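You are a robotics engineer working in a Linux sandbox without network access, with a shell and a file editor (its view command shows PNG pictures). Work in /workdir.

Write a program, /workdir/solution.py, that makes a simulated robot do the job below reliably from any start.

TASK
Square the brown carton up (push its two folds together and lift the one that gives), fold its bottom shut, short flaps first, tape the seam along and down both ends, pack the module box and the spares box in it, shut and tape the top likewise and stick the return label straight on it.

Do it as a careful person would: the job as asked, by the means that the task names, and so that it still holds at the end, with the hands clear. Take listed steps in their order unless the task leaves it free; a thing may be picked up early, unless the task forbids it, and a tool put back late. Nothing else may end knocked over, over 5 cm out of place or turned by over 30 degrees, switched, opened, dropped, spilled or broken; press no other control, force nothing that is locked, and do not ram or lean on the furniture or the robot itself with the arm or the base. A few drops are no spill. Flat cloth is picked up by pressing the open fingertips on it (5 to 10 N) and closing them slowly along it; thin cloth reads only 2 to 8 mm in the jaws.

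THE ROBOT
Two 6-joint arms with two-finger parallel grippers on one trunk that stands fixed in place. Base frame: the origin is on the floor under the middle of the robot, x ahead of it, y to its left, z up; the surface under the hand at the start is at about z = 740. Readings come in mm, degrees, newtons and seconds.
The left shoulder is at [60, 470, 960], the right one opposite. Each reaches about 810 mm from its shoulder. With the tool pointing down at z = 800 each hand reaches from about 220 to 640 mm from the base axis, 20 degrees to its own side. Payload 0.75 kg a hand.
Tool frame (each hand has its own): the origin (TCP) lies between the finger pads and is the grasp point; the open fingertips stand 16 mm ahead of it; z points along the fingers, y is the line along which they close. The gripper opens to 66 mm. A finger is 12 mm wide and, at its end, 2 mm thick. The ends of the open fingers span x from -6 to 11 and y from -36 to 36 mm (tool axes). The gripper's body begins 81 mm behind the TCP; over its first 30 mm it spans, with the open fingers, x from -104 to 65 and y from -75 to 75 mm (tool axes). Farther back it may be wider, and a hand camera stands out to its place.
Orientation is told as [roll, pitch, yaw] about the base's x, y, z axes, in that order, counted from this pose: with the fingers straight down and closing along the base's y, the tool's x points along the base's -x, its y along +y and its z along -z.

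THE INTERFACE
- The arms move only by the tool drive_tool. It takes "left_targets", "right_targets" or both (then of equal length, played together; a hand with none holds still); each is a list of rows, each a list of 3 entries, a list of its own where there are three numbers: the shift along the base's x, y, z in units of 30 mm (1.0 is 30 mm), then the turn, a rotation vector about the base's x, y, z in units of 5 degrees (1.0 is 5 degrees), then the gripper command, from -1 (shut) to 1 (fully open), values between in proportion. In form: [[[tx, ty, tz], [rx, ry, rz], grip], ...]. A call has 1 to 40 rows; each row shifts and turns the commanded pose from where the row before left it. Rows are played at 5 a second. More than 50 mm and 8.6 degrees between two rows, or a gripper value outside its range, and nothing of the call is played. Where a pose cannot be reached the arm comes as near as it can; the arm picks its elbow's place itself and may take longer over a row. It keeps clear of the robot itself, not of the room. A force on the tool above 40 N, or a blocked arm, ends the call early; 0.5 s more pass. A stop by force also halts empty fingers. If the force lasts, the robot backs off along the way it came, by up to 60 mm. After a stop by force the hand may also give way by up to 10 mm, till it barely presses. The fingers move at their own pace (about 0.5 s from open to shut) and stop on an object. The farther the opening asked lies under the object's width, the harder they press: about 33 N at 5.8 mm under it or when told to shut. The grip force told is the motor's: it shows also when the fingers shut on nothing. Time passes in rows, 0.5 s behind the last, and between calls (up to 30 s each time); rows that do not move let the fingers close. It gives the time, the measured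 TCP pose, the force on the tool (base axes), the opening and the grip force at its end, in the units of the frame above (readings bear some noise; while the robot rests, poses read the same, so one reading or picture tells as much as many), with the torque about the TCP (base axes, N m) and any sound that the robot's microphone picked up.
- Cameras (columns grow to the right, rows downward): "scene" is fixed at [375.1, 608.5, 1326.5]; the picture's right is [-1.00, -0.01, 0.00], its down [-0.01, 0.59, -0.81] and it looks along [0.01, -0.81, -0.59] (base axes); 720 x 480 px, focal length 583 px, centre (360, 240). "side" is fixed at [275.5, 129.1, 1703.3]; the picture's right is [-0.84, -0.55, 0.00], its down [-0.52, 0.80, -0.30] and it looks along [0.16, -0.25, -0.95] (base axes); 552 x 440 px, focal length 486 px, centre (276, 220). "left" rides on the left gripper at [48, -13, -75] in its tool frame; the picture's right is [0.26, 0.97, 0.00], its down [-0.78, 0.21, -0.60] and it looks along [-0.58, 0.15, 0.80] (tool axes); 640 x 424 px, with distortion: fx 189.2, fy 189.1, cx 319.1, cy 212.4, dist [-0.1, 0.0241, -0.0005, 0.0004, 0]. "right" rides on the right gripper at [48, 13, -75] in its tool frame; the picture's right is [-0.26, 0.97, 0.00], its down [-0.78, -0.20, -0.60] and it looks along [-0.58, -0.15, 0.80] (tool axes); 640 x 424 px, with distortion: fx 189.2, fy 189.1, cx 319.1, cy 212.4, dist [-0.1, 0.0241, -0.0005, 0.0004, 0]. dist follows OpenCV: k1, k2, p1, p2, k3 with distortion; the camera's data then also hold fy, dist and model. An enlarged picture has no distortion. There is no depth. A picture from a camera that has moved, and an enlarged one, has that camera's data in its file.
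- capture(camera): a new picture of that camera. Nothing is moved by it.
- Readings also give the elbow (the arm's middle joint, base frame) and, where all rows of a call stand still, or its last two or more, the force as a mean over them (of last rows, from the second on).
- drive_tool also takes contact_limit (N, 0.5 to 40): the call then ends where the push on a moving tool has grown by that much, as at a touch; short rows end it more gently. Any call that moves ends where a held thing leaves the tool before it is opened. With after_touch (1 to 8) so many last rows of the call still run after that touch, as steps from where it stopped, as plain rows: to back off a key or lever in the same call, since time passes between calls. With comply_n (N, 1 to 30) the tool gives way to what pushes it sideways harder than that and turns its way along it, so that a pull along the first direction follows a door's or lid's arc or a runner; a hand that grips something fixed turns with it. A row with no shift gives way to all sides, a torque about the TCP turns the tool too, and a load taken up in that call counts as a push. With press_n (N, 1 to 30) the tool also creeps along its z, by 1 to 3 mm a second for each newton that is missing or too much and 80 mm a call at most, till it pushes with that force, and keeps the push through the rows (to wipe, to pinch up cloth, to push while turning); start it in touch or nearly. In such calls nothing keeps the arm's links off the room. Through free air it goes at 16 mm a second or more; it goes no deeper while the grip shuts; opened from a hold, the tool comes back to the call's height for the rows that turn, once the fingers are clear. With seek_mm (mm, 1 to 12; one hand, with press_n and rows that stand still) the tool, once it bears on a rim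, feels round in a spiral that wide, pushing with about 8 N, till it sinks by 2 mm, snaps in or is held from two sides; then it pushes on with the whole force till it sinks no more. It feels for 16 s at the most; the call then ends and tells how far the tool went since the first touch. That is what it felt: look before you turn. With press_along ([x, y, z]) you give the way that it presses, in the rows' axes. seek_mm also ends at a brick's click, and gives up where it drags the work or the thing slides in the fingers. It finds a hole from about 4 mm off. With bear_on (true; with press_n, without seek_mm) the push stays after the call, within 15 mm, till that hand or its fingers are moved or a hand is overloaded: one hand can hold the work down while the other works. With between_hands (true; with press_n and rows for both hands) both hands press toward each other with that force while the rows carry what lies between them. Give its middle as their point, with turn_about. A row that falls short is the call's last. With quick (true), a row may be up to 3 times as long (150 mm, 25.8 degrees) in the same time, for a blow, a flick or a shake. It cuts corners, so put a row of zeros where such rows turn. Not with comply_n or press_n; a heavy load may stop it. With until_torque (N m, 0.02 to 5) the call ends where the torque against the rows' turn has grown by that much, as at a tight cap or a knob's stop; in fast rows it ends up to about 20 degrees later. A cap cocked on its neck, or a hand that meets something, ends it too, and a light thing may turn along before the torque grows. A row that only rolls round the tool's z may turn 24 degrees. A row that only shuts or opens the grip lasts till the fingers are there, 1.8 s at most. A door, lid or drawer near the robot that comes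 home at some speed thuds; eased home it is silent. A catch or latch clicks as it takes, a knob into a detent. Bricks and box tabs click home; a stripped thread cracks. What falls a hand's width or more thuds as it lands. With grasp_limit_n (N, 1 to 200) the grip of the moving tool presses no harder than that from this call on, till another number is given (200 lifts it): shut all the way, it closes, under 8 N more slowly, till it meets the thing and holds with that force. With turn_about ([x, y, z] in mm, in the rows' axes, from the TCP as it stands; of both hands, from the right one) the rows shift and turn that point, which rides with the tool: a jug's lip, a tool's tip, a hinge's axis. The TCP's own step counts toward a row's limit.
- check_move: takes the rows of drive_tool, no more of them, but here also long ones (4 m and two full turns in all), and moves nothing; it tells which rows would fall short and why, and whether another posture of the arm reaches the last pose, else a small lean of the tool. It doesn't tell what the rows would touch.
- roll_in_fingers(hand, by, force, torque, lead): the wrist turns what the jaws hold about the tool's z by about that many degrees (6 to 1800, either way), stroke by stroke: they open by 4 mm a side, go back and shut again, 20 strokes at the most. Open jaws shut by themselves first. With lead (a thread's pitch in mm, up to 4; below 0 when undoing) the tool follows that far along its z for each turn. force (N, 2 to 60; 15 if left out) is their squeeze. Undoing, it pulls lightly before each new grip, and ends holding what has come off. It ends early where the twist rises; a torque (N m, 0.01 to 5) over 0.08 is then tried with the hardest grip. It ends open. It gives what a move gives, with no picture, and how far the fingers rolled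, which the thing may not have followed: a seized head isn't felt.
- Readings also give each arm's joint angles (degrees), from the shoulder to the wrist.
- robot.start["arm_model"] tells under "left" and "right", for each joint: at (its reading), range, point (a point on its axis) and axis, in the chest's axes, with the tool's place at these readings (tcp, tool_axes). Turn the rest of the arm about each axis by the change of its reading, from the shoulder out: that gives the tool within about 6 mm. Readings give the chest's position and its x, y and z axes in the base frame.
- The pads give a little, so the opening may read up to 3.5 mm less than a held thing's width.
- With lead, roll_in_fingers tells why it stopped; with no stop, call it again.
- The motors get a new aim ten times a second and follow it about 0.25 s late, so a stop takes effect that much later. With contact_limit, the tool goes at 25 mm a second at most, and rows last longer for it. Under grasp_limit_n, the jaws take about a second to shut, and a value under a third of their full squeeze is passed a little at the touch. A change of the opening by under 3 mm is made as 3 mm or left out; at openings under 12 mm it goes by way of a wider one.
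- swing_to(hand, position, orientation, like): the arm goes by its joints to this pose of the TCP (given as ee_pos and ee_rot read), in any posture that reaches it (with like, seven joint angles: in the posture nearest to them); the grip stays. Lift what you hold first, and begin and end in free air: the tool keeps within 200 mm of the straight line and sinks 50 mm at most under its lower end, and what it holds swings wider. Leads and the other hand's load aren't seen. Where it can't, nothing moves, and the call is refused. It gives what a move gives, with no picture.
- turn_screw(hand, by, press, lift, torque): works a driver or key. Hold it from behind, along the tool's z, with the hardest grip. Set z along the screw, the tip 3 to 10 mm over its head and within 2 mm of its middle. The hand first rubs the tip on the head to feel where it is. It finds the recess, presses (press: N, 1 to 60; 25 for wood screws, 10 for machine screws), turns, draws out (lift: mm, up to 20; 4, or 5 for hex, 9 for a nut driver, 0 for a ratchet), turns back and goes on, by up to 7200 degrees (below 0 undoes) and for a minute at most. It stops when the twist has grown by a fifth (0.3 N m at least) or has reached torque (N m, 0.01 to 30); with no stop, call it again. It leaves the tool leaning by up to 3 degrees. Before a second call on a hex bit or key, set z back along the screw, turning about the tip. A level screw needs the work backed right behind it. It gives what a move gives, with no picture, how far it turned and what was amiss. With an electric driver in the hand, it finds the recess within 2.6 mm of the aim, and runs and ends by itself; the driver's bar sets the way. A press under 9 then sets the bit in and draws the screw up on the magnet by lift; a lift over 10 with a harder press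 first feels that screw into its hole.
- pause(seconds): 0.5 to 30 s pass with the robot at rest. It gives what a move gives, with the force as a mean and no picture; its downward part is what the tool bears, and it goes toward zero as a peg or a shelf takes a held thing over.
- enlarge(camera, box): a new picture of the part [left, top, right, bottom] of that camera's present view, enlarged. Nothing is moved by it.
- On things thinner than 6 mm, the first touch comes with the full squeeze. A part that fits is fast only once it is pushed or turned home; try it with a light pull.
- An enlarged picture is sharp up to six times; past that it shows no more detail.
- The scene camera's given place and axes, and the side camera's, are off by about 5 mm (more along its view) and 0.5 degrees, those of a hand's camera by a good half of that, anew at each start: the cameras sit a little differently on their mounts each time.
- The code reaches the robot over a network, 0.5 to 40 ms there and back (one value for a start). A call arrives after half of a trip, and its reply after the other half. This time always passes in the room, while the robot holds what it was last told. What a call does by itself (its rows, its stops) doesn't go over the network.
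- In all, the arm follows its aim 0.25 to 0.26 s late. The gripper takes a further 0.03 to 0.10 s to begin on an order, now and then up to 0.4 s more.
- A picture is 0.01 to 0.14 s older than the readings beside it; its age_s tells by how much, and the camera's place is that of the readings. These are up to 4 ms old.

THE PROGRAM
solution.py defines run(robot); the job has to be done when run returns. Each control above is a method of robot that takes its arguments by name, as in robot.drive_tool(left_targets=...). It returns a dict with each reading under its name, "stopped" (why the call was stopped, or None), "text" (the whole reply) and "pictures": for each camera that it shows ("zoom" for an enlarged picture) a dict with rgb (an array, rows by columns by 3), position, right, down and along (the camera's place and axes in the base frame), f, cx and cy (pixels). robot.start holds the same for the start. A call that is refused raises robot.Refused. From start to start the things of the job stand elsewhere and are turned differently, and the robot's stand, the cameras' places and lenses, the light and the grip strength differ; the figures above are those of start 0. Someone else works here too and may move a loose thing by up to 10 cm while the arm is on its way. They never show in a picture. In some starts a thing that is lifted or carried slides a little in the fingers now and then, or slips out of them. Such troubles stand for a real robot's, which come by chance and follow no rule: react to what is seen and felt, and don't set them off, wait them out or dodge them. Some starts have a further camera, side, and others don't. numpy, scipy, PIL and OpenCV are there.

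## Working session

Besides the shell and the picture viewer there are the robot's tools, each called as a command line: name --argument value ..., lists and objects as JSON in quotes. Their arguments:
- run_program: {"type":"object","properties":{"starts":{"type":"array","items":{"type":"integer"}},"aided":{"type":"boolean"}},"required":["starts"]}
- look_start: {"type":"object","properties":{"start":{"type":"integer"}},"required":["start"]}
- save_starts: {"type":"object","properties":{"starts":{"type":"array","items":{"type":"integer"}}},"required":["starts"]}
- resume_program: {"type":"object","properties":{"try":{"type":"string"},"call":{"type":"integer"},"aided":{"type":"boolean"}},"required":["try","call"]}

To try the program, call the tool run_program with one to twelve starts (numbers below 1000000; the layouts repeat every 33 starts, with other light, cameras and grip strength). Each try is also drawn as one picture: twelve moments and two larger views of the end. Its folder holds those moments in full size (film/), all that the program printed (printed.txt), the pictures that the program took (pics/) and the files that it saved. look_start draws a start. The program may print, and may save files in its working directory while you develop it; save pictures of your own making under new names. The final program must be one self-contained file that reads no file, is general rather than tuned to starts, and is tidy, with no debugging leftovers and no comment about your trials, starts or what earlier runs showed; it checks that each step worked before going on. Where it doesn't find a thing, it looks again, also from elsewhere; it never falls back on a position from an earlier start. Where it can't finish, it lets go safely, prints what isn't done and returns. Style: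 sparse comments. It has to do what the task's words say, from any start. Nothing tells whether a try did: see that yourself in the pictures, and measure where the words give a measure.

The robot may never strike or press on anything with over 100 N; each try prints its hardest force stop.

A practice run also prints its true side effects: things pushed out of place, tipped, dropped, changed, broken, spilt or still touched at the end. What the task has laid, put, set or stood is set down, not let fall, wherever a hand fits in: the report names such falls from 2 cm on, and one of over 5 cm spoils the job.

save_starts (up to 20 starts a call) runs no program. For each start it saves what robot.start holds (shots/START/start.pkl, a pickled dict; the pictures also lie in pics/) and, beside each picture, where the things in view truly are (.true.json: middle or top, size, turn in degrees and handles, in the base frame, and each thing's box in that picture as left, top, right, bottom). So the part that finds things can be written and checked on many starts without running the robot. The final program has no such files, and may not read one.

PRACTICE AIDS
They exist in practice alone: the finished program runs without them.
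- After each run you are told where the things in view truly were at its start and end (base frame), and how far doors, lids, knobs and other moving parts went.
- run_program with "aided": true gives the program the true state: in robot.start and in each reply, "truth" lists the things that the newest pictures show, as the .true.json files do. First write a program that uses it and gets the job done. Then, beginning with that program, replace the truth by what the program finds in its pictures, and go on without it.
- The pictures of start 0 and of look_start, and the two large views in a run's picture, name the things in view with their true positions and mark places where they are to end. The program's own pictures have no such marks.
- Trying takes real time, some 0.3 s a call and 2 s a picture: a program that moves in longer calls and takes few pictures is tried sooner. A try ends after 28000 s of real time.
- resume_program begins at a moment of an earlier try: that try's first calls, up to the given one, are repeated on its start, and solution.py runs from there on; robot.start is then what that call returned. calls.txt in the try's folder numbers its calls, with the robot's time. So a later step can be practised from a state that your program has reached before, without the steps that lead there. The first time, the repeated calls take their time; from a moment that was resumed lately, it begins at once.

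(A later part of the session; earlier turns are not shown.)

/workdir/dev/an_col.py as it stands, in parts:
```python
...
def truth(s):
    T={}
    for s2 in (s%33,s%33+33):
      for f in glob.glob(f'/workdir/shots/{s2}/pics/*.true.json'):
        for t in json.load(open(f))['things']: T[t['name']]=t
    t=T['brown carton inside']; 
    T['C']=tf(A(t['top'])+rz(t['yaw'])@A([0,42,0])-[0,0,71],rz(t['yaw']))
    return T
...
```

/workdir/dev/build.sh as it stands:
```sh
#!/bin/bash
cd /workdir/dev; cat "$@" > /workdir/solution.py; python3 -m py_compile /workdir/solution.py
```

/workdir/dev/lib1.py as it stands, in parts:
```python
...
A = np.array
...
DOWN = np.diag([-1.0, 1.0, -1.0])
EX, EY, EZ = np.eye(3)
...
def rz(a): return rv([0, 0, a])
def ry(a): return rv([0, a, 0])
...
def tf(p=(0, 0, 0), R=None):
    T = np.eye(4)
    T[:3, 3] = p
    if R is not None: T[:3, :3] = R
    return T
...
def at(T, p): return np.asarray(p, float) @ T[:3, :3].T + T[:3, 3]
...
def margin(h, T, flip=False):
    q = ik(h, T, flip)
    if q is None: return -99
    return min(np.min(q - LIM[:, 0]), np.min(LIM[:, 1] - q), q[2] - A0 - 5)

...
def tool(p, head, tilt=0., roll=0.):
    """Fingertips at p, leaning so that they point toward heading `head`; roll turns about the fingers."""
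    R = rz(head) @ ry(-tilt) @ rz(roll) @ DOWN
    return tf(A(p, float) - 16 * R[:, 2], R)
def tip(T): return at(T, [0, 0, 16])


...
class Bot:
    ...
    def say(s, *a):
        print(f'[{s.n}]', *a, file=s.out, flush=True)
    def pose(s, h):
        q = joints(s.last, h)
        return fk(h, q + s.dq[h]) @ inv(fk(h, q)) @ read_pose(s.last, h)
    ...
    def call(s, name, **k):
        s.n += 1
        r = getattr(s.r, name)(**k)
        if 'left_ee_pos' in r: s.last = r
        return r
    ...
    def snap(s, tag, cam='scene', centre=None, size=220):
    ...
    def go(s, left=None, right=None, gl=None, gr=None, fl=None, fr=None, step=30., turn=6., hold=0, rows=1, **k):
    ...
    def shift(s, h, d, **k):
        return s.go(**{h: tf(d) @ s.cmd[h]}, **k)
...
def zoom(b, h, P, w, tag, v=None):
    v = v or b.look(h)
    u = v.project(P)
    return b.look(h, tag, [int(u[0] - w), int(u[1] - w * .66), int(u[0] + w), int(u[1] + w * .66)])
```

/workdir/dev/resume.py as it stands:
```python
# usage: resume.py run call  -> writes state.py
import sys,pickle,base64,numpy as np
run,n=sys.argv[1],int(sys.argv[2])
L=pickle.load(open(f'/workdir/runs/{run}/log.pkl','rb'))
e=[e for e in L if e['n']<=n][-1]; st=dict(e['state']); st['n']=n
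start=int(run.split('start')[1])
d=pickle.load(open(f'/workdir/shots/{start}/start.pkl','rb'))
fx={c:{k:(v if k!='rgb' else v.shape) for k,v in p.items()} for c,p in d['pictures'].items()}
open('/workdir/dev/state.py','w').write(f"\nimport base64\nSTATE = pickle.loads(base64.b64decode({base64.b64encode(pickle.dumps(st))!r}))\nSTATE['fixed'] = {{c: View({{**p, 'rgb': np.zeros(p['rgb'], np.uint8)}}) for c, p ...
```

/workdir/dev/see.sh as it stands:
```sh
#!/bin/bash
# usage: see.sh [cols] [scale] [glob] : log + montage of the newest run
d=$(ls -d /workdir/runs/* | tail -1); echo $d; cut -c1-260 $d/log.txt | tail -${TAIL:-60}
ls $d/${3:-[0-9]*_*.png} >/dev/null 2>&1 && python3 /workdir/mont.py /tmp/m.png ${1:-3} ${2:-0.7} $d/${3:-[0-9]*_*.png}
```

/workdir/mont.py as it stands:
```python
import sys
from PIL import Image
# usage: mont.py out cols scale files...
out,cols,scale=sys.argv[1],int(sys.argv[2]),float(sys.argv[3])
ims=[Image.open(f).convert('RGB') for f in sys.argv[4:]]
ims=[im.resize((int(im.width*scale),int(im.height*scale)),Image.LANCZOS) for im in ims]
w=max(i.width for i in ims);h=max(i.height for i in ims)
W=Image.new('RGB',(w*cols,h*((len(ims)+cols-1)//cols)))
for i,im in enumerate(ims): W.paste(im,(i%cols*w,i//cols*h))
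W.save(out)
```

```bash
cd /workdir/dev; ./see.sh 3 0.6 '*_[rl].png'
```

```text
/workdir/runs/018_start28
[1] l [357 -34 890] e[-2 1 -0] 1d F[-6 9 1] w0.0 | r [ 356 -425 889] e[-1 -0 -1] 1d F[ 0 -0 3] w0.0
[2] l [358 -53 761] e[-1 -1 1] 1d F[-6 9 4] w0.0 | r [ 354 -415 763] e[-4 0 -2] 0d F[ 0 -1 4] w0.0
[3] l [359 -53 760] e[-0 -1 0] 0d F[-4 8 3] w0.0 | r [ 358 -414 764] e[ 0 1 -1] 0d F[-3 1 -5] w0.0
[4] l [358 -53 760] e[-1 -1 0] 0d F[-6 6 4] w0.0 | r [ 358 -415 764] e[ 0 -0 -1] 0d F[-1 0 -8] w0.0
[5] l [358 -53 760] e[-1 -1 0] 0d F[-2 2 2] w0.0 | r [ 357 -414 765] e[-1 1 -0] 0d F[ 6 0 -8] w0.0
[6] l [358 -52 741] e[-1 0 1] 1d F[-6 7 4] w0.0 | r [ 357 -410 749] e[-1 0 0] 0d F[-0 -0 5] w0.0
[7] l [359 -51 739] e[ 0 1 -1] 0d F[ 2 -3 8] w0.0
[8] r [ 357 -402 749] e[-1 0 0] 0d F[ 4 -2 -1] w0.0
[9] r [ 356 -396 748] e[-1 -0 -1] 0d F[ 6 -2 -4] w0.0
[12] l [359 -52 739] e[ 0 0 -1] 0d F[ 4 2 12] w0.0 | r [ 354 -393 748] e[-3 3 -0] 1d F[ 4 -5 -0] w0.0
[13] r [ 356 -391 767] e[-2 2 1] 1d F[ 7 -6 -8] w0.0
[14] TRUE C[ 360 -152  747] y-90 t3 bb=0 bt=0 fb=0 ft=0 lb=0 lt=0 lw=2 rb=-0 rt=-0 rw=2
[15] l [359 -52 739] e[ 0 0 -1] 0d F[ 0 9 10] w0.0 | r [ 355 -391 769] e[-3 2 3] 1d F[ 6 -12 -1] w0.0
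[16] TRUE C[ 359 -152  747] y-90 t3 bb=0 bt=0 fb=0 ft=0 lb=0 lt=0 lw=3 rb=-0 rt=-0 rw=3
[17] l [359 -52 739] e[ 0 0 -1] 1d F[ 1 11 10] w0.0 | r [ 354 -389 771] e[-4 4 5] 1d F[ 7 -16 -6] w0.0
[18] TRUE C[ 359 -152  742] y-90 t0 bb=0 bt=0 fb=0 ft=0 lb=0 lt=0 lw=11 rb=-0 rt=-0 rw=11
```

```bash
cd /workdir/dev; cat > t_sq2.py <<'EOF'

def main(b):
    C = tf([359, -152, 740], rz(-90)); ex = C[:3, 0]
    mid = at(C, [30, 0, 70])
    def Rr(th, out=0., r=140.):
        c, s = np.cos(np.radians(th)), np.sin(np.radians(th))
        return tool(at(C, [100 + r * c + (3.5 * s + 2 * c) + out, 0, 3.5 + r * s - 3.5 * s]), 90, 35, -90)
    def see(): b.snap('a', 'side', centre=mid, size=260)
    b.go(right=Rr(18), fr=-3 * ex, fl=2 * ex - 5 * EZ, rows=4)
    see()
    b.go(right=[Rr(t, r=140 - (t - 20) / 8) for t in range(25, 91, 5)], fr=0 * ex, fl=-4 * EZ, step=10)
    see()
    for th in (90, 105, 120, 135):
        if th > 90:
            b.go(right=[Rr(t, r=130) for t in range(80, th + 1, 5)], step=10, hold=2)
            see()
        b.go(right=[Rr(t, r=130) for t in range(th, 69, -5)], step=10, hold=2)
        see()
        b.call('pause', seconds=5); see()
EOF
python3 resume.py 018_start28 20; ./build.sh lib1.py state.py t_sq2.py
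```

```text
(no output)
```

resume_program --try "018_start28" --call 20 --aided true

```text
start 28: the program ran to its end; ended at 66 s after 26 calls; force stops 6, the hardest at 41 N; side effects: rc carton right is still touched; rc carton back is still touched; rc label feed is still touched; rc label is still touched; rc carton left is still touched; picture: runs/019_start28/film.png
truly, at the start (base frame, mm): brown carton middle [359.0, -160.0, 742.0], turned -90.0 degrees; module box middle [288.0, 29.0, 755.0], turned 1.0 degrees; brown carton inside top [317.0, -160.0, 813.0], turned -90.0 degrees; spares box middle [296.0, 159.0, 756.0], turned -97.0 degrees; return label middle [446.0, 105.0, 815.0], turned -68.0 degrees; label feeder middle [477.0, 117.0, 777.0], turned -68.0 degrees; brown carton back wall middle [358.0, -300.0, 751.0], turned to 178.0 degrees (shut 90.0, open 0.0); brown carton left wall middle [359.0, -130.0, 748.0], turned to 2.0 degrees (shut 90.0, open 0.0); brown carton back bottom flap middle [274.0, -300.0, 751.0], turned to 0.0 degrees (shut 90.0, open 0.0); brown carton back top flap middle [442.0, -301.0, 751.0], turned to 0.0 degrees (shut 90.0, open 0.0); brown carton right wall middle [358.0, -330.0, 744.0], turned to 2.0 degrees (shut 90.0, open 0.0); brown carton front bottom flap middle [275.0, -160.0, 742.0], turned to 0.0 degrees (shut 90.0, open 0.0); brown carton left bottom flap middle [279.0, -130.0, 748.0], turned to 0.0 degrees (shut 90.0, open 0.0); power socket middle [325.0, 310.0, 749.0], turned 3.0 degrees; guide pin middle [390.0, 310.0, 753.0], turned -87.0 degrees; brown carton front top flap middle [443.0, -161.0, 742.0], turned to 0.0 degrees (shut 90.0, open 0.0)
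truly, at the end (base frame, mm): brown carton middle [410.0, -117.0, 742.0], turned -96.0 degrees; module box middle [290.0, 28.0, 755.0], turned 3.0 degrees; brown carton inside top [368.0, -112.0, 813.0], turned -96.0 degrees; spares box middle [296.0, 159.0, 756.0], turned -97.0 degrees; return label middle [449.0, 110.0, 825.0], turned -69.0 degrees; brown carton left wall middle [419.0, -29.0, 813.0], turned to 78.2 degrees (shut 90.0, open 0.0); brown carton right wall middle [398.0, -232.0, 812.0], turned to 78.2 degrees (shut 90.0, open 0.0); brown carton left bottom flap middle [340.0, -22.0, 812.0], turned to 1.0 degrees (shut 90.0, open 0.0); brown carton left top flap middle [499.0, -38.0, 813.0], turned to 0.0 degrees (shut 90.0, open 0.0); brown carton back wall middle [407.0, -145.0, 883.0], turned to 101.8 degrees (shut 90.0, open 0.0); brown carton right bottom flap middle [318.0, -224.0, 812.0], turned to -0.0 degrees (shut 90.0, open 0.0); brown carton right top flap middle [477.0, -240.0, 812.0], turned to -0.0 degrees (shut 90.0, open 0.0); brown carton front bottom flap middle [327.0, -108.0, 743.0], turned to 1.2 degrees (shut 90.0, open 0.0); brown carton back bottom flap middle [324.0, -136.0, 883.0], turned to 0.0 degrees (shut 90.0, open 0.0); brown carton back top flap middle [490.0, -154.0, 883.0], turned to 0.0 degrees (shut 90.0, open 0.0); label feeder middle [480.0, 121.0, 777.0], turned -69.0 degrees
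truly, parts that move: brown carton back wall turns from 90 (shut) to 0 (open) degrees: 178 at the start, 95.2 to 178 on the way, 101.8 at the end; brown carton left wall turns from 90 (shut) to 0 (open) degrees: 2 at the start, 2 to 84.8 on the way, 78.2 at the end; brown carton back bottom flap turns from 90 (shut) to 0 (open) degrees: 0 at the start, 0 to 0 on the way, 0 at the end; brown carton back top flap turns from 90 (shut) to 0 (open) degrees: 0 at the start, 0 to 0 on the way, 0 at the end; brown carton right wall turns from 90 (shut) to 0 (open) degrees: 2 at the start, 2 to 84.8 on the way, 78.2 at the end; brown carton front bottom flap turns from 90 (shut) to 0 (open) degrees: 0 at the start, 0 to 1.4 on the way, 1.2 at the end; brown carton left bottom flap turns from 90 (shut) to 0 (open) degrees: 0 at the start, 0 to 1 on the way, 1 at the end; brown carton front top flap turns from 90 (shut) to 0 (open) degrees: 0 at the start, 0 to 0.1 on the way, 0.1 at the end
```

```bash
cd /workdir/dev; ./see.sh 4 0.6 '*_a.png'
```

```text
/workdir/runs/019_start28
[21] r [ 355 -389 785] e[-4 -0 -1] 1d F[-0 -4 -7] w0.0 | l [359 -51 739] e[ 0 1 -1] 0d F[-6 10 8] w0.0
[22] TRUE C[ 359 -152  749] y-90 t4 bb=0 bt=0 fb=0 ft=0 lb=0 lt=0 lw=7 rb=-0 rt=-0 rw=7
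[23] r [ 377 -281 881] e[ 18 -26 10] 4d F[-15 -26 24] w0.0 | l [360 -50 739] e[ 1 2 -1] 1d F[-0 4 7] w0.0
[24] TRUE C[ 369 -153  743] y-85 t1 bb=0 bt=0 fb=0 ft=0 lb=0 lt=0 lw=79 rb=-0 rt=-0 rw=79
[25] r [ 373 -309 873] e[14 -8 11] 3d F[ 5 -5 14] w0.0
[26] TRUE C[ 369 -152  743] y-86 t1 bb=0 bt=0 fb=1 ft=0 lb=0 lt=0 lw=67 rb=-0 rt=-0 rw=67
[28] TRUE C[ 368 -152  742] y-87 t1 bb=0 bt=0 fb=1 ft=0 lb=0 lt=0 lw=66 rb=-0 rt=-0 rw=66
[29] r [ 381 -281 882] e[ 22 -59 16] 5d F[ 1 -0 0] w0.0 stopped: stopped in row 9 (right hand): the force on the tool passed its limit at 40 N (the readings are from after the stop); the commanded pose is n
[30] TRUE C[ 374 -151  742] y-85 t0 bb=0 bt=0 fb=1 ft=0 lb=0 lt=0 lw=79 rb=-0 rt=-0 rw=79
[31] r [ 388 -262 884] e[29 38 22] 6d F[-4 -2 1] w0.0 stopped: stopped in row 8 (right hand): the force on the tool passed its limit at 41 N (the readings are from after the stop); the commanded pose is n
[32] TRUE C[ 390 -144  742] y-90 t0 bb=0 bt=0 fb=1 ft=0 lb=0 lt=0 lw=83 rb=-0 rt=-0 rw=83
[34] TRUE C[ 390 -137  743] y-90 t0 bb=0 bt=0 fb=1 ft=0 lb=0 lt=0 lw=79 rb=-0 rt=-0 rw=79
[35] r [ 382 -247 884] e[ 23 -58 31] 5d F[ 1 -1 1] w0.0 stopped: stopped in row 15 (right hand): the force on the tool passed its limit at 40 N (the readings are from after the stop); the commanded pose is 
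[36] TRUE C[ 399 -135  742] y-97 t0 bb=0 bt=0 fb=1 lb=0 lt=0 lw=85 rb=-0 rt=-0 rw=85
[37] r [ 397 -244 884] e[38 56 22] 7d F[4 0 1] w0.0 stopped: stopped in row 6 (right hand): the force on the tool passed its limit at 41 N (the readings are from after the stop); the commanded pose is n
[38] TRUE C[ 408 -131  742] y-94 t0 bb=0 bt=0 fb=1 lb=0 lt=0 lw=84 rb=-0 rt=-0 rw=84
[40] TRUE C[ 408 -131  742] y-94 t0 bb=0 bt=0 fb=1 lb=0 lt=0 lw=84 rb=-0 rt=-0 rw=84
[41] r [ 376 -244 882] e[ 17 -83 49] 3d F[ 0 1 -1] w0.0 stopped: stopped in row 18 (right hand): the force on the tool passed its limit at 40 N (the readings are from after the stop); the commanded pose is 
[42] TRUE C[ 401 -118  742] y-100 t0 bb=0 bt=0 fb=1 lb=1 lt=0 lw=79 rb=-0 rt=-0 rw=79
[43] r [ 393 -244 882] e[34 56 20] 7d F[ 0 -1 -0] w0.0 stopped: stopped in row 5 (right hand): the force on the tool passed its limit at 41 N (the readings are from after the stop); the commanded pose is n
[44] TRUE C[ 410 -117  742] y-96 t0 bb=0 bt=0 fb=1 lb=1 lt=0 lw=78 rb=-0 rt=-0 rw=78
[46] TRUE C[ 410 -117  742] y-96 t0 bb=0 bt=0 fb=1 lb=1 lt=0 lw=78 rb=-0 rt=-0 rw=78
```

```bash
cd /workdir/runs/019_start28; python3 /workdir/mont.py /tmp/m.png 3 0.8 022_a.png 024_a.png 026_a.png film/02*.png film/03*.png film/11*.png
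```

```text
(no output)
```

View /tmp/m.png

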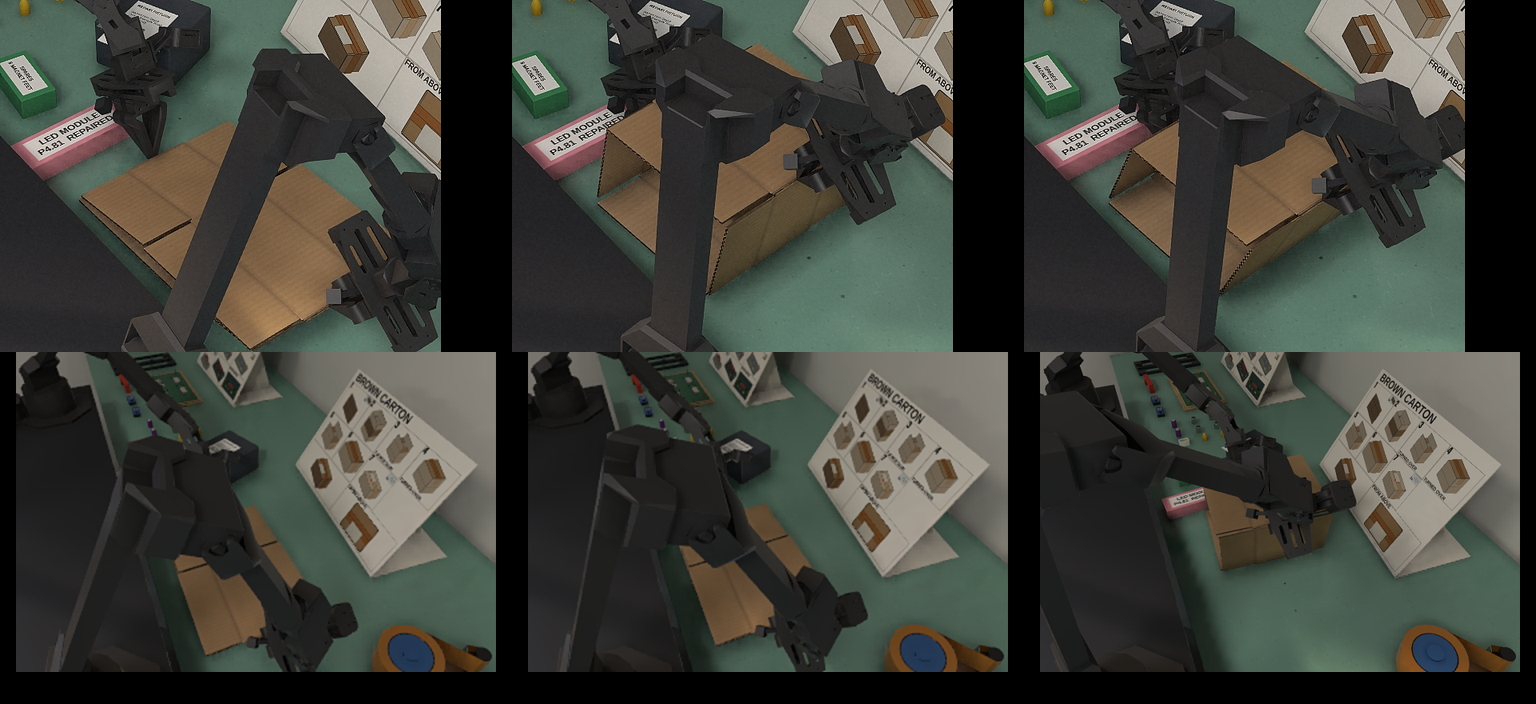

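```bash
cd /workdir/dev; head -30 ../runs/019_start28/calls.txt | cut -c1-120 | tail -12; cat > t_sq2.py <<'EOF'

def main(b):
    C = tf([359, -152, 740], rz(-90)); ex = C[:3, 0]
    mid = at(C, [30, 0, 70])
    def see(): b.snap('a', 'side', centre=mid, size=260)
    b.go(right=tf([0, -10, 35]) @ b.cmd['right'], step=10, hold=2)
    see()
    b.go(right=tf([0, -100, 50]) @ b.cmd['right'], step=20, hold=2)
    see()
    b.call('pause', seconds=10); see()
    b.call('pause', seconds=30); see()
EOF
python3 resume.py 019_start28 24; ./build.sh lib1.py state.py t_sq2.py
```

```text
19 18.7 s capture
20 18.8 s enlarge
21 20.1 s drive_tool
22 20.1 s enlarge
23 26.3 s drive_tool
24 26.3 s enlarge
25 29.1 s drive_tool
26 29.1 s enlarge
27 34.6 s pause
28 34.6 s enlarge
29 36.9 s drive_tool
30 37.0 s enlarge
```

resume_program --try "019_start28" --call 24 --aided true

```text
start 28: the program ran to its end; ended at 71 s after 8 calls; force stops 0; side effects: none; picture: runs/020_start28/film.png
truly, at the start (base frame, mm): brown carton middle [359.0, -160.0, 742.0], turned -90.0 degrees; module box middle [288.0, 29.0, 755.0], turned 1.0 degrees; brown carton inside top [317.0, -160.0, 813.0], turned -90.0 degrees; spares box middle [296.0, 159.0, 756.0], turned -97.0 degrees; return label middle [446.0, 105.0, 815.0], turned -68.0 degrees; label feeder middle [477.0, 117.0, 777.0], turned -68.0 degrees; brown carton back wall middle [358.0, -300.0, 751.0], turned to 178.0 degrees (shut 90.0, open 0.0); brown carton left wall middle [359.0, -130.0, 748.0], turned to 2.0 degrees (shut 90.0, open 0.0); brown carton back bottom flap middle [274.0, -300.0, 751.0], turned to 0.0 degrees (shut 90.0, open 0.0); brown carton back top flap middle [442.0, -301.0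, 751.0], turned to 0.0 degrees (shut 90.0, open 0.0); brown carton right wall middle [358.0, -330.0, 744.0], turned to 2.0 degrees (shut 90.0, open 0.0); brown carton front bottom flap middle [275.0, -160.0, 742.0], turned to 0.0 degrees (shut 90.0, open 0.0); brown carton left bottom flap middle [279.0, -130.0, 748.0], turned to 0.0 degrees (shut 90.0, open 0.0); power socket middle [325.0, 310.0, 749.0], turned 3.0 degrees; guide pin middle [390.0, 310.0, 753.0], turned -87.0 degrees; brown carton front top flap middle [443.0, -161.0, 742.0], turned to 0.0 degrees (shut 90.0, open 0.0)
truly, at the end (base frame, mm): brown carton middle [363.0, -169.0, 742.0], turned -90.0 degrees; module box middle [288.0, 29.0, 755.0], turned 1.0 degrees; brown carton inside top [321.0, -169.0, 814.0], turned -90.0 degrees; spares box middle [296.0, 159.0, 756.0], turned -97.0 degrees; return label middle [446.0, 105.0, 815.0], turned -68.0 degrees; brown carton left wall middle [364.0, -128.0, 781.0], turned to 30.2 degrees (shut 90.0, open 0.0); brown carton left bottom flap middle [284.0, -128.0, 781.0], turned to 0.0 degrees (shut 90.0, open 0.0); brown carton left top flap middle [443.0, -129.0, 781.0], turned to 0.0 degrees (shut 90.0, open 0.0); brown carton front bottom flap middle [279.0, -168.0, 742.0], turned to -0.0 degrees (shut 90.0, open 0.0); brown carton front top flap middle [447.0, -170.0, 742.0], turned to 0.0 degrees (shut 90.0, open 0.0); brown carton back wall middle [362.0, -290.0, 816.0], turned to 149.8 degrees (shut 90.0, open 0.0); brown carton back top flap middle [446.0, -290.0, 816.0], turned to 0.0 degrees (shut 90.0, open 0.0); brown carton back bottom flap middle [278.0, -289.0, 816.0], turned to 0.0 degrees (shut 90.0, open 0.0); brown carton right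 wall middle [362.0, -330.0, 777.0], turned to 30.2 degrees (shut 90.0, open 0.0); label feeder middle [477.0, 117.0, 777.0], turned -68.0 degrees; brown carton right top flap middle [442.0, -331.0, 777.0], turned to -0.0 degrees (shut 90.0, open 0.0)
truly, parts that move: brown carton back wall turns from 90 (shut) to 0 (open) degrees: 178 at the start, 99.9 to 178 on the way, 149.8 at the end; brown carton left wall turns from 90 (shut) to 0 (open) degrees: 2 at the start, 2 to 80.1 on the way, 30.2 at the end; brown carton back bottom flap turns from 90 (shut) to 0 (open) degrees: 0 at the start, 0 to 0 on the way, 0 at the end; brown carton back top flap turns from 90 (shut) to 0 (open) degrees: 0 at the start, 0 to 0 on the way, 0 at the end; brown carton right wall turns from 90 (shut) to 0 (open) degrees: 2 at the start, 2 to 80.1 on the way, 30.2 at the end; brown carton front bottom flap turns from 90 (shut) to 0 (open) degrees: 0 at the start, 0 to 0 on the way, -0 at the end; brown carton left bottom flap turns from 90 (shut) to 0 (open) degrees: 0 at the start, 0 to 0 on the way, 0 at the end; brown carton front top flap turns from 90 (shut) to 0 (open) degrees: 0 at the start, 0 to 0.1 on the way, 0 at the end
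```

```bash
cd /workdir/dev; ./see.sh 4 0.6 '*_a.png'
```

```text
/workdir/runs/020_start28
[25] r [ 363 -275 905] e[ 4 -10 -1] 1d F[-0 -5 -6] w0.0
[26] TRUE C[ 364 -166  752] y-89 t6 bb=0 bt=0 fb=0 ft=0 lb=0 lt=0 lw=80 rb=-0 rt=-0 rw=80
[27] r [ 360 -365 957] e[1 1 0] 0d F[ 0 1 -6] w0.0
[28] TRUE C[ 363 -169  742] y-90 t0 bb=0 bt=0 fb=-0 ft=0 lb=0 lt=0 lw=30 rb=-0 rw=30
[30] TRUE C[ 363 -169  742] y-90 t0 bb=0 bt=0 fb=-0 ft=0 lb=0 lt=0 lw=30 rt=-0 rw=30
[32] TRUE C[ 363 -169  742] y-90 t0 bb=0 bt=0 fb=-0 ft=0 lb=0 lt=0 lw=30 rt=-0 rw=30
```

```bash
cd /workdir/dev; cat > t_sq2.py <<'EOF'

def carton(b):
    t = b.truth['brown carton']
    return tf(t['centre'][:2] + [740], rz(t['yaw'])), b.truth['brown carton left wall']['now']
def main(b):
    mid = A([360, -150, 810.])
    def see(): b.snap('a', 'side', centre=mid, size=260)
    b.cmd['right'] = b.pose('right')
    b.go(fr=[0, 2, -8], rows=4)
    see()
    b.go(left=tf([0, 30, 30]) @ b.cmd['left'], fl=[0, 0, 0], step=10)
    b.go(left=tool([300, 200, 950], -60, 10, 60))
    see()
    C, th0 = carton(b); T0 = b.pose('right')
    def top(th): return at(C, [100 + 140 * np.cos(np.radians(th)), 0, 140 * np.sin(np.radians(th))])
    for a, c in ((th0, 90), (90, 105), (105, 120), (120, 135)):
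        b.go(right=[tf(top(t) - top(th0)) @ T0 for t in np.linspace(a, c, 5)], fr=[0, 0, -5], step=10)
        see()
    b.go(right=[tf(top(t) - top(th0) + [0, 0, (135 - t)]) @ T0 for t in np.linspace(135, 90, 8)], fr=[0, 0, 0], step=10)
    see()
    b.call('pause', seconds=10); see()
EOF
./build.sh lib1.py state.py t_sq2.py
```

```text
(no output)
```

resume_program --try "019_start28" --call 24 --aided true

```text
start 28: the program ran to its end; ended at 53 s after 17 calls; force stops 0; side effects: none; picture: runs/021_start28/film.png
truly, at the start (base frame, mm): brown carton middle [359.0, -160.0, 742.0], turned -90.0 degrees; module box middle [288.0, 29.0, 755.0], turned 1.0 degrees; brown carton inside top [317.0, -160.0, 813.0], turned -90.0 degrees; spares box middle [296.0, 159.0, 756.0], turned -97.0 degrees; return label middle [446.0, 105.0, 815.0], turned -68.0 degrees; label feeder middle [477.0, 117.0, 777.0], turned -68.0 degrees; brown carton back wall middle [358.0, -300.0, 751.0], turned to 178.0 degrees (shut 90.0, open 0.0); brown carton left wall middle [359.0, -130.0, 748.0], turned to 2.0 degrees (shut 90.0, open 0.0); brown carton back bottom flap middle [274.0, -300.0, 751.0], turned to 0.0 degrees (shut 90.0, open 0.0); brown carton back top flap middle [442.0, -301.0, 751.0], turned to 0.0 degrees (shut 90.0, open 0.0); brown carton right wall middle [358.0, -330.0, 744.0], turned to 2.0 degrees (shut 90.0, open 0.0); brown carton front bottom flap middle [275.0, -160.0, 742.0], turned to 0.0 degrees (shut 90.0, open 0.0); brown carton left bottom flap middle [279.0, -130.0, 748.0], turned to 0.0 degrees (shut 90.0, open 0.0); power socket middle [325.0, 310.0, 749.0], turned 3.0 degrees; guide pin middle [390.0, 310.0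, 753.0], turned -87.0 degrees; brown carton front top flap middle [443.0, -161.0, 742.0], turned to 0.0 degrees (shut 90.0, open 0.0)
truly, at the end (base frame, mm): brown carton middle [368.0, -95.0, 742.0], turned -86.0 degrees; module box middle [288.0, 31.0, 755.0], turned 3.0 degrees; brown carton inside top [326.0, -97.0, 813.0], turned -86.0 degrees; spares box middle [296.0, 159.0, 756.0], turned -97.0 degrees; return label middle [446.0, 105.0, 815.0], turned -68.0 degrees; brown carton back wall middle [375.0, -211.0, 824.0], turned to 146.1 degrees (shut 90.0, open 0.0); brown carton back bottom flap middle [291.0, -216.0, 824.0], turned to 0.0 degrees (shut 90.0, open 0.0); brown carton back top flap middle [459.0, -205.0, 824.0], turned to 0.0 degrees (shut 90.0, open 0.0); brown carton right wall middle [378.0, -254.0, 781.0], turned to 33.9 degrees (shut 90.0, open 0.0); brown carton right bottom flap middle [298.0, -259.0, 781.0], turned to -0.0 degrees (shut 90.0, open 0.0); brown carton right top flap middle [457.0, -248.0, 781.0], turned to 0.0 degrees (shut 90.0, open 0.0); power socket middle [325.0, 310.0, 749.0], turned 3.0 degrees; guide pin middle [390.0, 310.0, 753.0], turned -87.0 degrees; capacitor middle [320.0, 365.0, 753.0], turned -95.0 degrees; brown carton left wall middle [365.0, -52.0, 784.0], turned to 33.9 degrees (shut 90.0, open 0.0); brown carton front bottom flap middle [284.0, -100.0, 742.0], turned to 0.0 degrees (shut 90.0, open 0.0)
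truly, parts that move: brown carton back wall turns from 90 (shut) to 0 (open) degrees: 178 at the start, 100.9 to 178 on the way, 146.1 at the end; brown carton left wall turns from 90 (shut) to 0 (open) degrees: 2 at the start, 2 to 79.1 on the way, 33.9 at the end; brown carton back bottom flap turns from 90 (shut) to 0 (open) degrees: 0 at the start, 0 to 0 on the way, 0 at the end; brown carton back top flap turns from 90 (shut) to 0 (open) degrees: 0 at the start, 0 to 0 on the way, 0 at the end; brown carton right wall turns from 90 (shut) to 0 (open) degrees: 2 at the start, 2 to 79.1 on the way, 33.9 at the end; brown carton front bottom flap turns from 90 (shut) to 0 (open) degrees: 0 at the start, 0 to 0 on the way, 0 at the end; brown carton left bottom flap turns from 90 (shut) to 0 (open) degrees: 0 at the start, 0 to 0 on the way, 0 at the end; brown carton front top flap turns from 90 (shut) to 0 (open) degrees: 0 at the start, 0 to 0.1 on the way, 0.1 at the end
```

```bash
cd /workdir/dev; ./see.sh 4 0.6 '*_a.png'
```

```text
/workdir/runs/021_start28
[25] r [ 377 -282 881] e[ 1 -1 0] 0d F[-4 -5 11] w0.0
[26] TRUE C[ 370 -152  743] y-85 t0 bb=0 bt=0 fb=-0 ft=0 lb=0 lt=0 lw=79 rb=-0 rt=-0 rw=79
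[27] l [357 -16 761] e[-1 6 -9] 1d F[ 7 -11 -7] w0.0
[28] l [300 201 948] e[ 0 1 -2] 0d F[ 6 -6 0] w0.0
[29] TRUE C[ 370 -152  742] y-85 t0 bb=0 bt=0 fb=0 ft=0 lw=78 rb=-0 rt=-0 rw=78
[30] r [ 373 -256 880] e[-2 -3 -4] 1d F[-8 -2 1] w0.0
[31] TRUE C[368 -95 742] y-86 t0 bb=0 bt=0 fb=0 ft=0 lb=0 lw=34 rb=-0 rt=0 rw=34
[32] r [ 370 -221 874] e[-1 -3 -5] 1d F[-7 -4 1] w0.0
[33] TRUE C[368 -95 742] y-86 t0 bb=0 bt=0 fb=0 ft=0 lb=0 lt=-0 lw=34 rb=-0 rt=0 rw=34
[34] r [ 366 -187 861] e[-2 -3 -5] 1d F[-7 -4 2] w0.0
[35] TRUE C[368 -95 742] y-86 t0 bb=0 bt=0 fb=0 ft=0 lb=0 lt=-0 lw=34 rb=-0 rt=0 rw=34
[36] r [ 363 -158 839] e[-3 -3 -5] 1d F[-6 -5 2] w0.0
[37] TRUE C[368 -95 742] y-86 t0 bb=0 bt=0 fb=0 ft=0 lb=0 lt=-0 lw=34 rb=-0 rt=0 rw=34
[38] r [ 376 -255 928] e[ 1 -1 -1] 1d F[ 8 3 -3] w0.0
[39] TRUE C[368 -95 742] y-86 t0 bb=0 bt=0 fb=0 lw=34 rb=-0 rt=0 rw=34
[41] TRUE C[368 -95 742] y-86 t0 bb=0 bt=0 fb=0 lw=34 rb=-0 rt=0 rw=34
```

```bash
cd /workdir/dev; cat > /tmp/a.py <<'EOF'
exec(open('/workdir/dev/lib0.py').read())
import glob
img=np.full((3*330,11*150,3),255,np.uint8)
rows=[]
for s in range(33):
    T={}
    for f in glob.glob(f'/workdir/shots/{s}/pics/*.true.json'):
        for t in json.load(open(f))['things']: T[t['name']]=t
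    def g(n):
        t=T.get(n); return '      -       ' if t is None else '%4d %4d %4d'%(*t['centre'][:2],t['yaw'])
    print(s,'C',g('brown carton'),'|M',g('module box'),'|S',g('spares box'),'|F',g('label feeder'),'|G',g('blue tape gun'),'|',[ (n[:8],g(n)) for n in T if 'leaf' in n or 'sheet' in n or 'card' in n or 'socket' in n])
print(sorted(T))
EOF
python3 /tmp/a.py
```

```text
0 C  447 -181 -125 |M  360   -5   -3 |S  361  160  100 |F  516  133 -106 |G       -        | [('power so', ' 375  310    3')]
1 C  426  -99  -57 |M  409  139  -25 |S  367  277  149 |F  598  147  -96 |G       -        | [('power so', ' 425  410    3')]
2 C  378 -168  -40 |M  423   44   16 |S  375  216 -129 |F  608  121  -97 |G       -        | [('power so', ' 375  360    3')]
3 C  384 -143  -80 |M  240  130  -74 |S  359  167  -24 |F  502   85 -104 |G       -        | [('power so', ' 325  360    3')]
4 C  301 -203  -77 |M  337    5  178 |S  446  172  170 |F  541   27  -86 |G  501 -562    4 | [('power so', ' 325  310    3')]
5 C       -        |M  408   91   -5 |S  391  203  108 |F  608  146  -62 |G       -        | [('power so', ' 425  410    3')]
6 C  412 -171 -133 |M  279    4   14 |S  323  116   84 |F  494   33  -81 |G       -        | [('leaflet', ' 695 -242  -89')]
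7 C       -        |M  420   45    0 |S  351  172  121 |F       -        |G       -        | [('power so', ' 425  360    3')]
8 C  463  -96  -76 |M  403   92   -2 |S  447  308  -97 |F       -        |G       -        | []
9 C       -        |M  478  174   91 |S  302  105 -154 |F  598  111 -102 |G       -        | [('power so', ' 375  360    3')]
10 C       -        |M  389   60  -99 |S  479  214   39 |F       -        |G       -        | [('power so', ' 475  360    3')]
11 C  365  -53 -112 |M  317  171  -43 |S  333  354   -7 |F  505  255  -82 |G       -        | [('power so', ' 325  460    3')]
12 C  480 -192 -111 |M  377  -24   10 |S  367   94 -113 |F  579   39  -96 |G       -        | []
13 C  341 -153  -52 |M  291   62  133 |S  351  232  -97 |F  535  111  -78 |G       -        | [('power so', ' 325  360    3')]
14 C  497  -85  -97 |M  405   75   -4 |S  330  221  124 |F       -        |G       -        | []
15 C  319   -3 -101 |M  344  173    1 |S  273  297  134 |F       -        |G       -        | [('power so', ' 325  460    3')]
16 C  432  -74  -66 |M  306  104   -5 |S  341  197    5 |F  503  126  -86 |G  435 -404    6 | []
17 C  433   13  -86 |M  448  164 -178 |S  479  275 -153 |F       -        |G       -        | [('power so', ' 375  510    3')]
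18 C  281  -21  -75 |M  514   71 -102 |S  283  253  134 |F  445  294  -74 |G       -        | []
19 C       -        |M  387   79   -2 |S  358  225  -39 |F  557   52  -85 |G       -        | [('power so', ' 375  360    3')]
20 C  402  -32 -115 |M  347  155 -180 |S  354  368   65 |F  518  215 -104 |G       -        | [('power so', ' 325  460    3')]
21 C  523 -113 -110 |M  356   95  -20 |S  437  275   75 |F  574  184 -102 |G       -        | [('power so', ' 375  410    3')]
22 C  388  -74 -103 |M  344   84  176 |S  330  173 -158 |F  520  204 -102 |G       -        | [('power so', ' 325  410    3')]
23 C  368 -159  -66 |M  355   99   65 |S  473  168  117 |F       -        |G       -        | []
24 C  337 -168  -77 |M  318   34   -7 |S  308  138 -103 |F  479  152  -93 |G  432 -463   -3 | []
25 C  320   15 -103 |M  320  196   -2 |S  300  300  -22 |F  494  320 -106 |G       -        | [('power so', ' 325  510    3')]
26 C  537 -128 -123 |M  358   41 -117 |S  475  100 -109 |F       -        |G       -        | [('power so', ' 425  310    3')]
27 C  441 -144  -88 |M  327   28    8 |S  320  146   29 |F  518  149  -98 |G       -        | [('power so', ' 325  360    3')]
28 C  359 -160  -90 |M  288   29    1 |S  296  159  -97 |F  477  117  -68 |G       -        | [('power so', ' 325  310    3')]
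29 C  380 -180  -90 |M  320   -5    0 |S  328  150  167 |F  516   50  -90 |G       -        | []
30 C  378 -121  -83 |M  338   84  156 |S  326  211  -77 |F  595  156  -88 |G       -        | [('power so', ' 375  410    3')]
31 C  486 -153 -113 |M  463   73  143 |S  481  255   93 |F       -        |G       -        | []
32 C  508 -159  -87 |M  328 -115   99 |S  350  109  145 |F  558   85  -96 |G  469 -479   15 | []
['blue tape gun', 'brown carton', 'brown carton back bottom flap', 'brown carton back top flap', 'brown carton back wall', 'brown carton front bottom flap', 'brown carton front top flap', 'brown carton inside', 'brown carton left bottom flap', 'brown carton left wall', 'brown carton right bottom flap', 'brown carton right top flap', 'label feeder', 'module box', 'return label', 'spares box']
```

```bash
cd /workdir/runs; cat ../dev/t_g.py | head -40; ls 007* 008* 009* | head -80
```

```text
def main(b):
    C = tf([358.5, -160, 740], rz(-90.2))
    b.go(left=tool(at(C, [-115, 0, 150]), -90, 35), right=tool(at(C, [260, 0, 150]), 90, 25))
    b.go(left=tool(at(C, [-112, 40, 15]), -90, 30), right=tool(at(C, [252, -40, 15]), 90, 25))
    b.settle('left', 'right', tol=3)
    zoom(b, 'left', at(C, [-100, 48, 4]), 50, 'l')
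    zoom(b, 'right', at(C, [240, -48, 6]), 50, 'r')
    b.go(right=tool(at(C, [252, -40, 90]), 90, 25))
    b.go(right=tool(at(C, [230, 150, 90]), 180, 0, 0), turn=6)
    b.go(right=tool(at(C, [230, 130, 15]), 180, 10, 0), turn=6)
    zoom(b, 'right', at(C, [230, 118, 6]), 50, 'r')
    b.go(right=tool(at(C, [230, 130, 60]), 180, 10, 0), turn=6)
    b.go(right=tool(at(C, [60, 130, 60]), 170, 0, 0), turn=6)
    b.go(right=tool(at(C, [60, 130, 15]), 170, 0, 0), turn=6)
    zoom(b, 'right', at(C, [60, 118, 6]), 90, 'r')
007_start28:
009_a.png
010_a.png
011_l.png
012_r.png
calls.txt
film
film.png
log.pkl
log.txt
pics
printed.txt
solution.py

008_start28:
003_g.png
005_g.png
007_g.png
calls.txt
film
film.png
grid3.png
grid5.png
grid7.png
log.pkl
log.txt
pics
printed.txt
solution.py

009_start28:
004_g.png
006_g.png
008_g.png
calls.txt
film
film.png
grid4.png
grid6.png
grid8.png
log.pkl
log.txt
pics
printed.txt
solution.py
```

```bash
cd /workdir/dev; cat >> lib1.py <<'EOF'
def eye(P, dist, head, tilt, roll=0.):
    """Tool pose whose camera sees P from `dist` away, looking toward `head` at `tilt` from the vertical."""
    R = rz(head) @ ry(-tilt) @ rz(roll) @ DOWN
    d = R[:, 2]
    R = R @ ry(14)
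    return tf(A(P, float) - dist * d - R @ A([48., 0, -75]), R)
EOF
cat > t_g.py <<'EOF'

def main(b):
    G = tf([513, -564, 769], rz(6))
    b.go(left=tool([330, 250, 980], -20))
    for P, d, hd, t, roll, w in [([-40, 0, 0], 260, 0, 5, 0, 130), ([90, 0, 0], 170, 0, 10, 0, 110), ([110, 20, 0], 170, -70, 40, 0, 110), ([110, 0, 0], 170, 70, 40, 0, 110), ([-60, 0, 0], 190, -60, 35, 0, 130), ([-60, 0, 0], 190, 60, 35, 0, 130)]:
        T = eye(at(G, P), d, hd, t, roll)
        b.say(margin('right', T), tip(T))
        b.go(right=[tf([0, 0, 60]) @ T, T])
        zoom(b, 'right', at(G, P), w, 'g')
        b.shift('right', [0, 0, 60])
    b.say([t for n, t in b.truth.items() if 'tape' in n])
EOF
./build.sh lib1.py t_g.py
```

```text
(no output)
```

run_program --starts '[28]' --aided true

```text
start 28: the program ran to its end; ended at 33 s after 25 calls; force stops 0; side effects: none; picture: runs/022_start28/film.png
truly, at the start (base frame, mm): brown carton middle [359.0, -160.0, 742.0], turned -90.0 degrees; module box middle [288.0, 29.0, 755.0], turned 1.0 degrees; brown carton inside top [317.0, -160.0, 813.0], turned -90.0 degrees; spares box middle [296.0, 159.0, 756.0], turned -97.0 degrees; return label middle [446.0, 105.0, 815.0], turned -68.0 degrees; label feeder middle [477.0, 117.0, 777.0], turned -68.0 degrees; brown carton back wall middle [358.0, -300.0, 751.0], turned to 178.0 degrees (shut 90.0, open 0.0); brown carton left wall middle [359.0, -130.0, 748.0], turned to 2.0 degrees (shut 90.0, open 0.0); brown carton back bottom flap middle [274.0, -300.0, 751.0], turned to 0.0 degrees (shut 90.0, open 0.0); brown carton back top flap middle [442.0, -301.0, 751.0], turned to 0.0 degrees (shut 90.0, open 0.0); brown carton right wall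 middle [358.0, -330.0, 744.0], turned to 2.0 degrees (shut 90.0, open 0.0); brown carton front bottom flap middle [275.0, -160.0, 742.0], turned to 0.0 degrees (shut 90.0, open 0.0); brown carton left bottom flap middle [279.0, -130.0, 748.0], turned to 0.0 degrees (shut 90.0, open 0.0); power socket middle [325.0, 310.0, 749.0], turned 3.0 degrees; guide pin middle [390.0, 310.0, 753.0], turned -87.0 degrees; brown carton front top flap middle [443.0, -161.0, 742.0], turned to 0.0 degrees (shut 90.0, open 0.0)
truly, at the end (base frame, mm): brown carton middle [359.0, -160.0, 742.0], turned -90.0 degrees; module box middle [288.0, 29.0, 755.0], turned 1.0 degrees; brown carton inside top [317.0, -160.0, 813.0], turned -90.0 degrees; spares box middle [296.0, 159.0, 756.0], turned -97.0 degrees; return label middle [446.0, 105.0, 815.0], turned -68.0 degrees; blue tape gun middle [513.0, -564.0, 769.0], turned 6.0 degrees; power socket middle [325.0, 310.0, 749.0], turned 3.0 degrees; guide pin middle [390.0, 310.0, 753.0], turned -87.0 degrees; capacitor middle [320.0, 365.0, 753.0], turned -95.0 degrees; magnet foot middle [385.0, 365.0, 750.0], turned -88.0 degrees; guide pin middle [450.0, 310.0, 753.0], turned -95.0 degrees; magnet foot middle [445.0, 365.0, 750.0], turned -86.0 degrees; label feeder middle [477.0, 117.0, 777.0], turned -68.0 degrees; capacitor middle [320.0, 425.0, 753.0], turned -92.0 degrees; magnet foot middle [385.0, 425.0, 750.0], turned -89.0 degrees; magnet foot middle [445.0, 425.0, 750.0], turned -90.0 degrees
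truly, parts that move: brown carton back wall turns from 90 (shut) to 0 (open) degrees: 178 at the start, 178 to 178 on the way, 178 at the end; brown carton left wall turns from 90 (shut) to 0 (open) degrees: 2 at the start, 2 to 2 on the way, 2 at the end; brown carton back bottom flap turns from 90 (shut) to 0 (open) degrees: 0 at the start, 0 to 0 on the way, 0 at the end; brown carton back top flap turns from 90 (shut) to 0 (open) degrees: 0 at the start, 0 to 0 on the way, 0 at the end; brown carton right wall turns from 90 (shut) to 0 (open) degrees: 2 at the start, 2 to 2 on the way, 2 at the end; brown carton front bottom flap turns from 90 (shut) to 0 (open) degrees: 0 at the start, 0 to 0 on the way, 0 at the end; brown carton left bottom flap turns from 90 (shut) to 0 (open) degrees: 0 at the start, 0 to 0 on the way, 0 at the end; brown carton front top flap turns from 90 (shut) to 0 (open) degrees: 0 at the start, 0 to 0 on the way, 0 at the end
```

```bash
cd /workdir/dev; ./see.sh 2 1 '*_g.png' | tail -8; tail -1 $(ls -d ../runs/* | tail -1)/log.txt
```

```text
[17] r [ 613 -577 888] e[ -1 -0 -10] 1d F[ 1 0 -6] w66.0
[17] 57.929116044205884 [ 437.55059676 -542.94325511  856.88473118]
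[18] r [ 437 -543 855] e[-0 -0 -2] 0d F[2 0 4] w66.0
[21] r [ 439 -542 912] e[ 1 1 -5] 1d F[-1 0 -6] w66.0
[21] 53.14632056935134 [ 437.55059676 -597.60016048  856.88473118]
[22] r [ 437 -598 856] e[-1 -1 -1] 0d F[ 2 -0 4] w66.0
[25] r [ 435 -598 912] e[-3 -0 -5] 0d F[-0 -1 -6] w66.0
[25] [{'name': 'blue tape gun', 'centre': [513.0, -564.0, 769.0], 'size': [307.0, 125.0, 58.0], 'yaw': 6.0, 'tilt': 0, 'foot_top_z': [740.0, 798.0], 'handles': [[422.0, -591.0, 769.0]]}]
[25] [{'name': 'blue tape gun', 'centre': [513.0, -564.0, 769.0], 'size': [307.0, 125.0, 58.0], 'yaw': 6.0, 'tilt': 0, 'foot_top_z': [740.0, 798.0], 'handles': [[422.0, -591.0, 769.0]]}]
```

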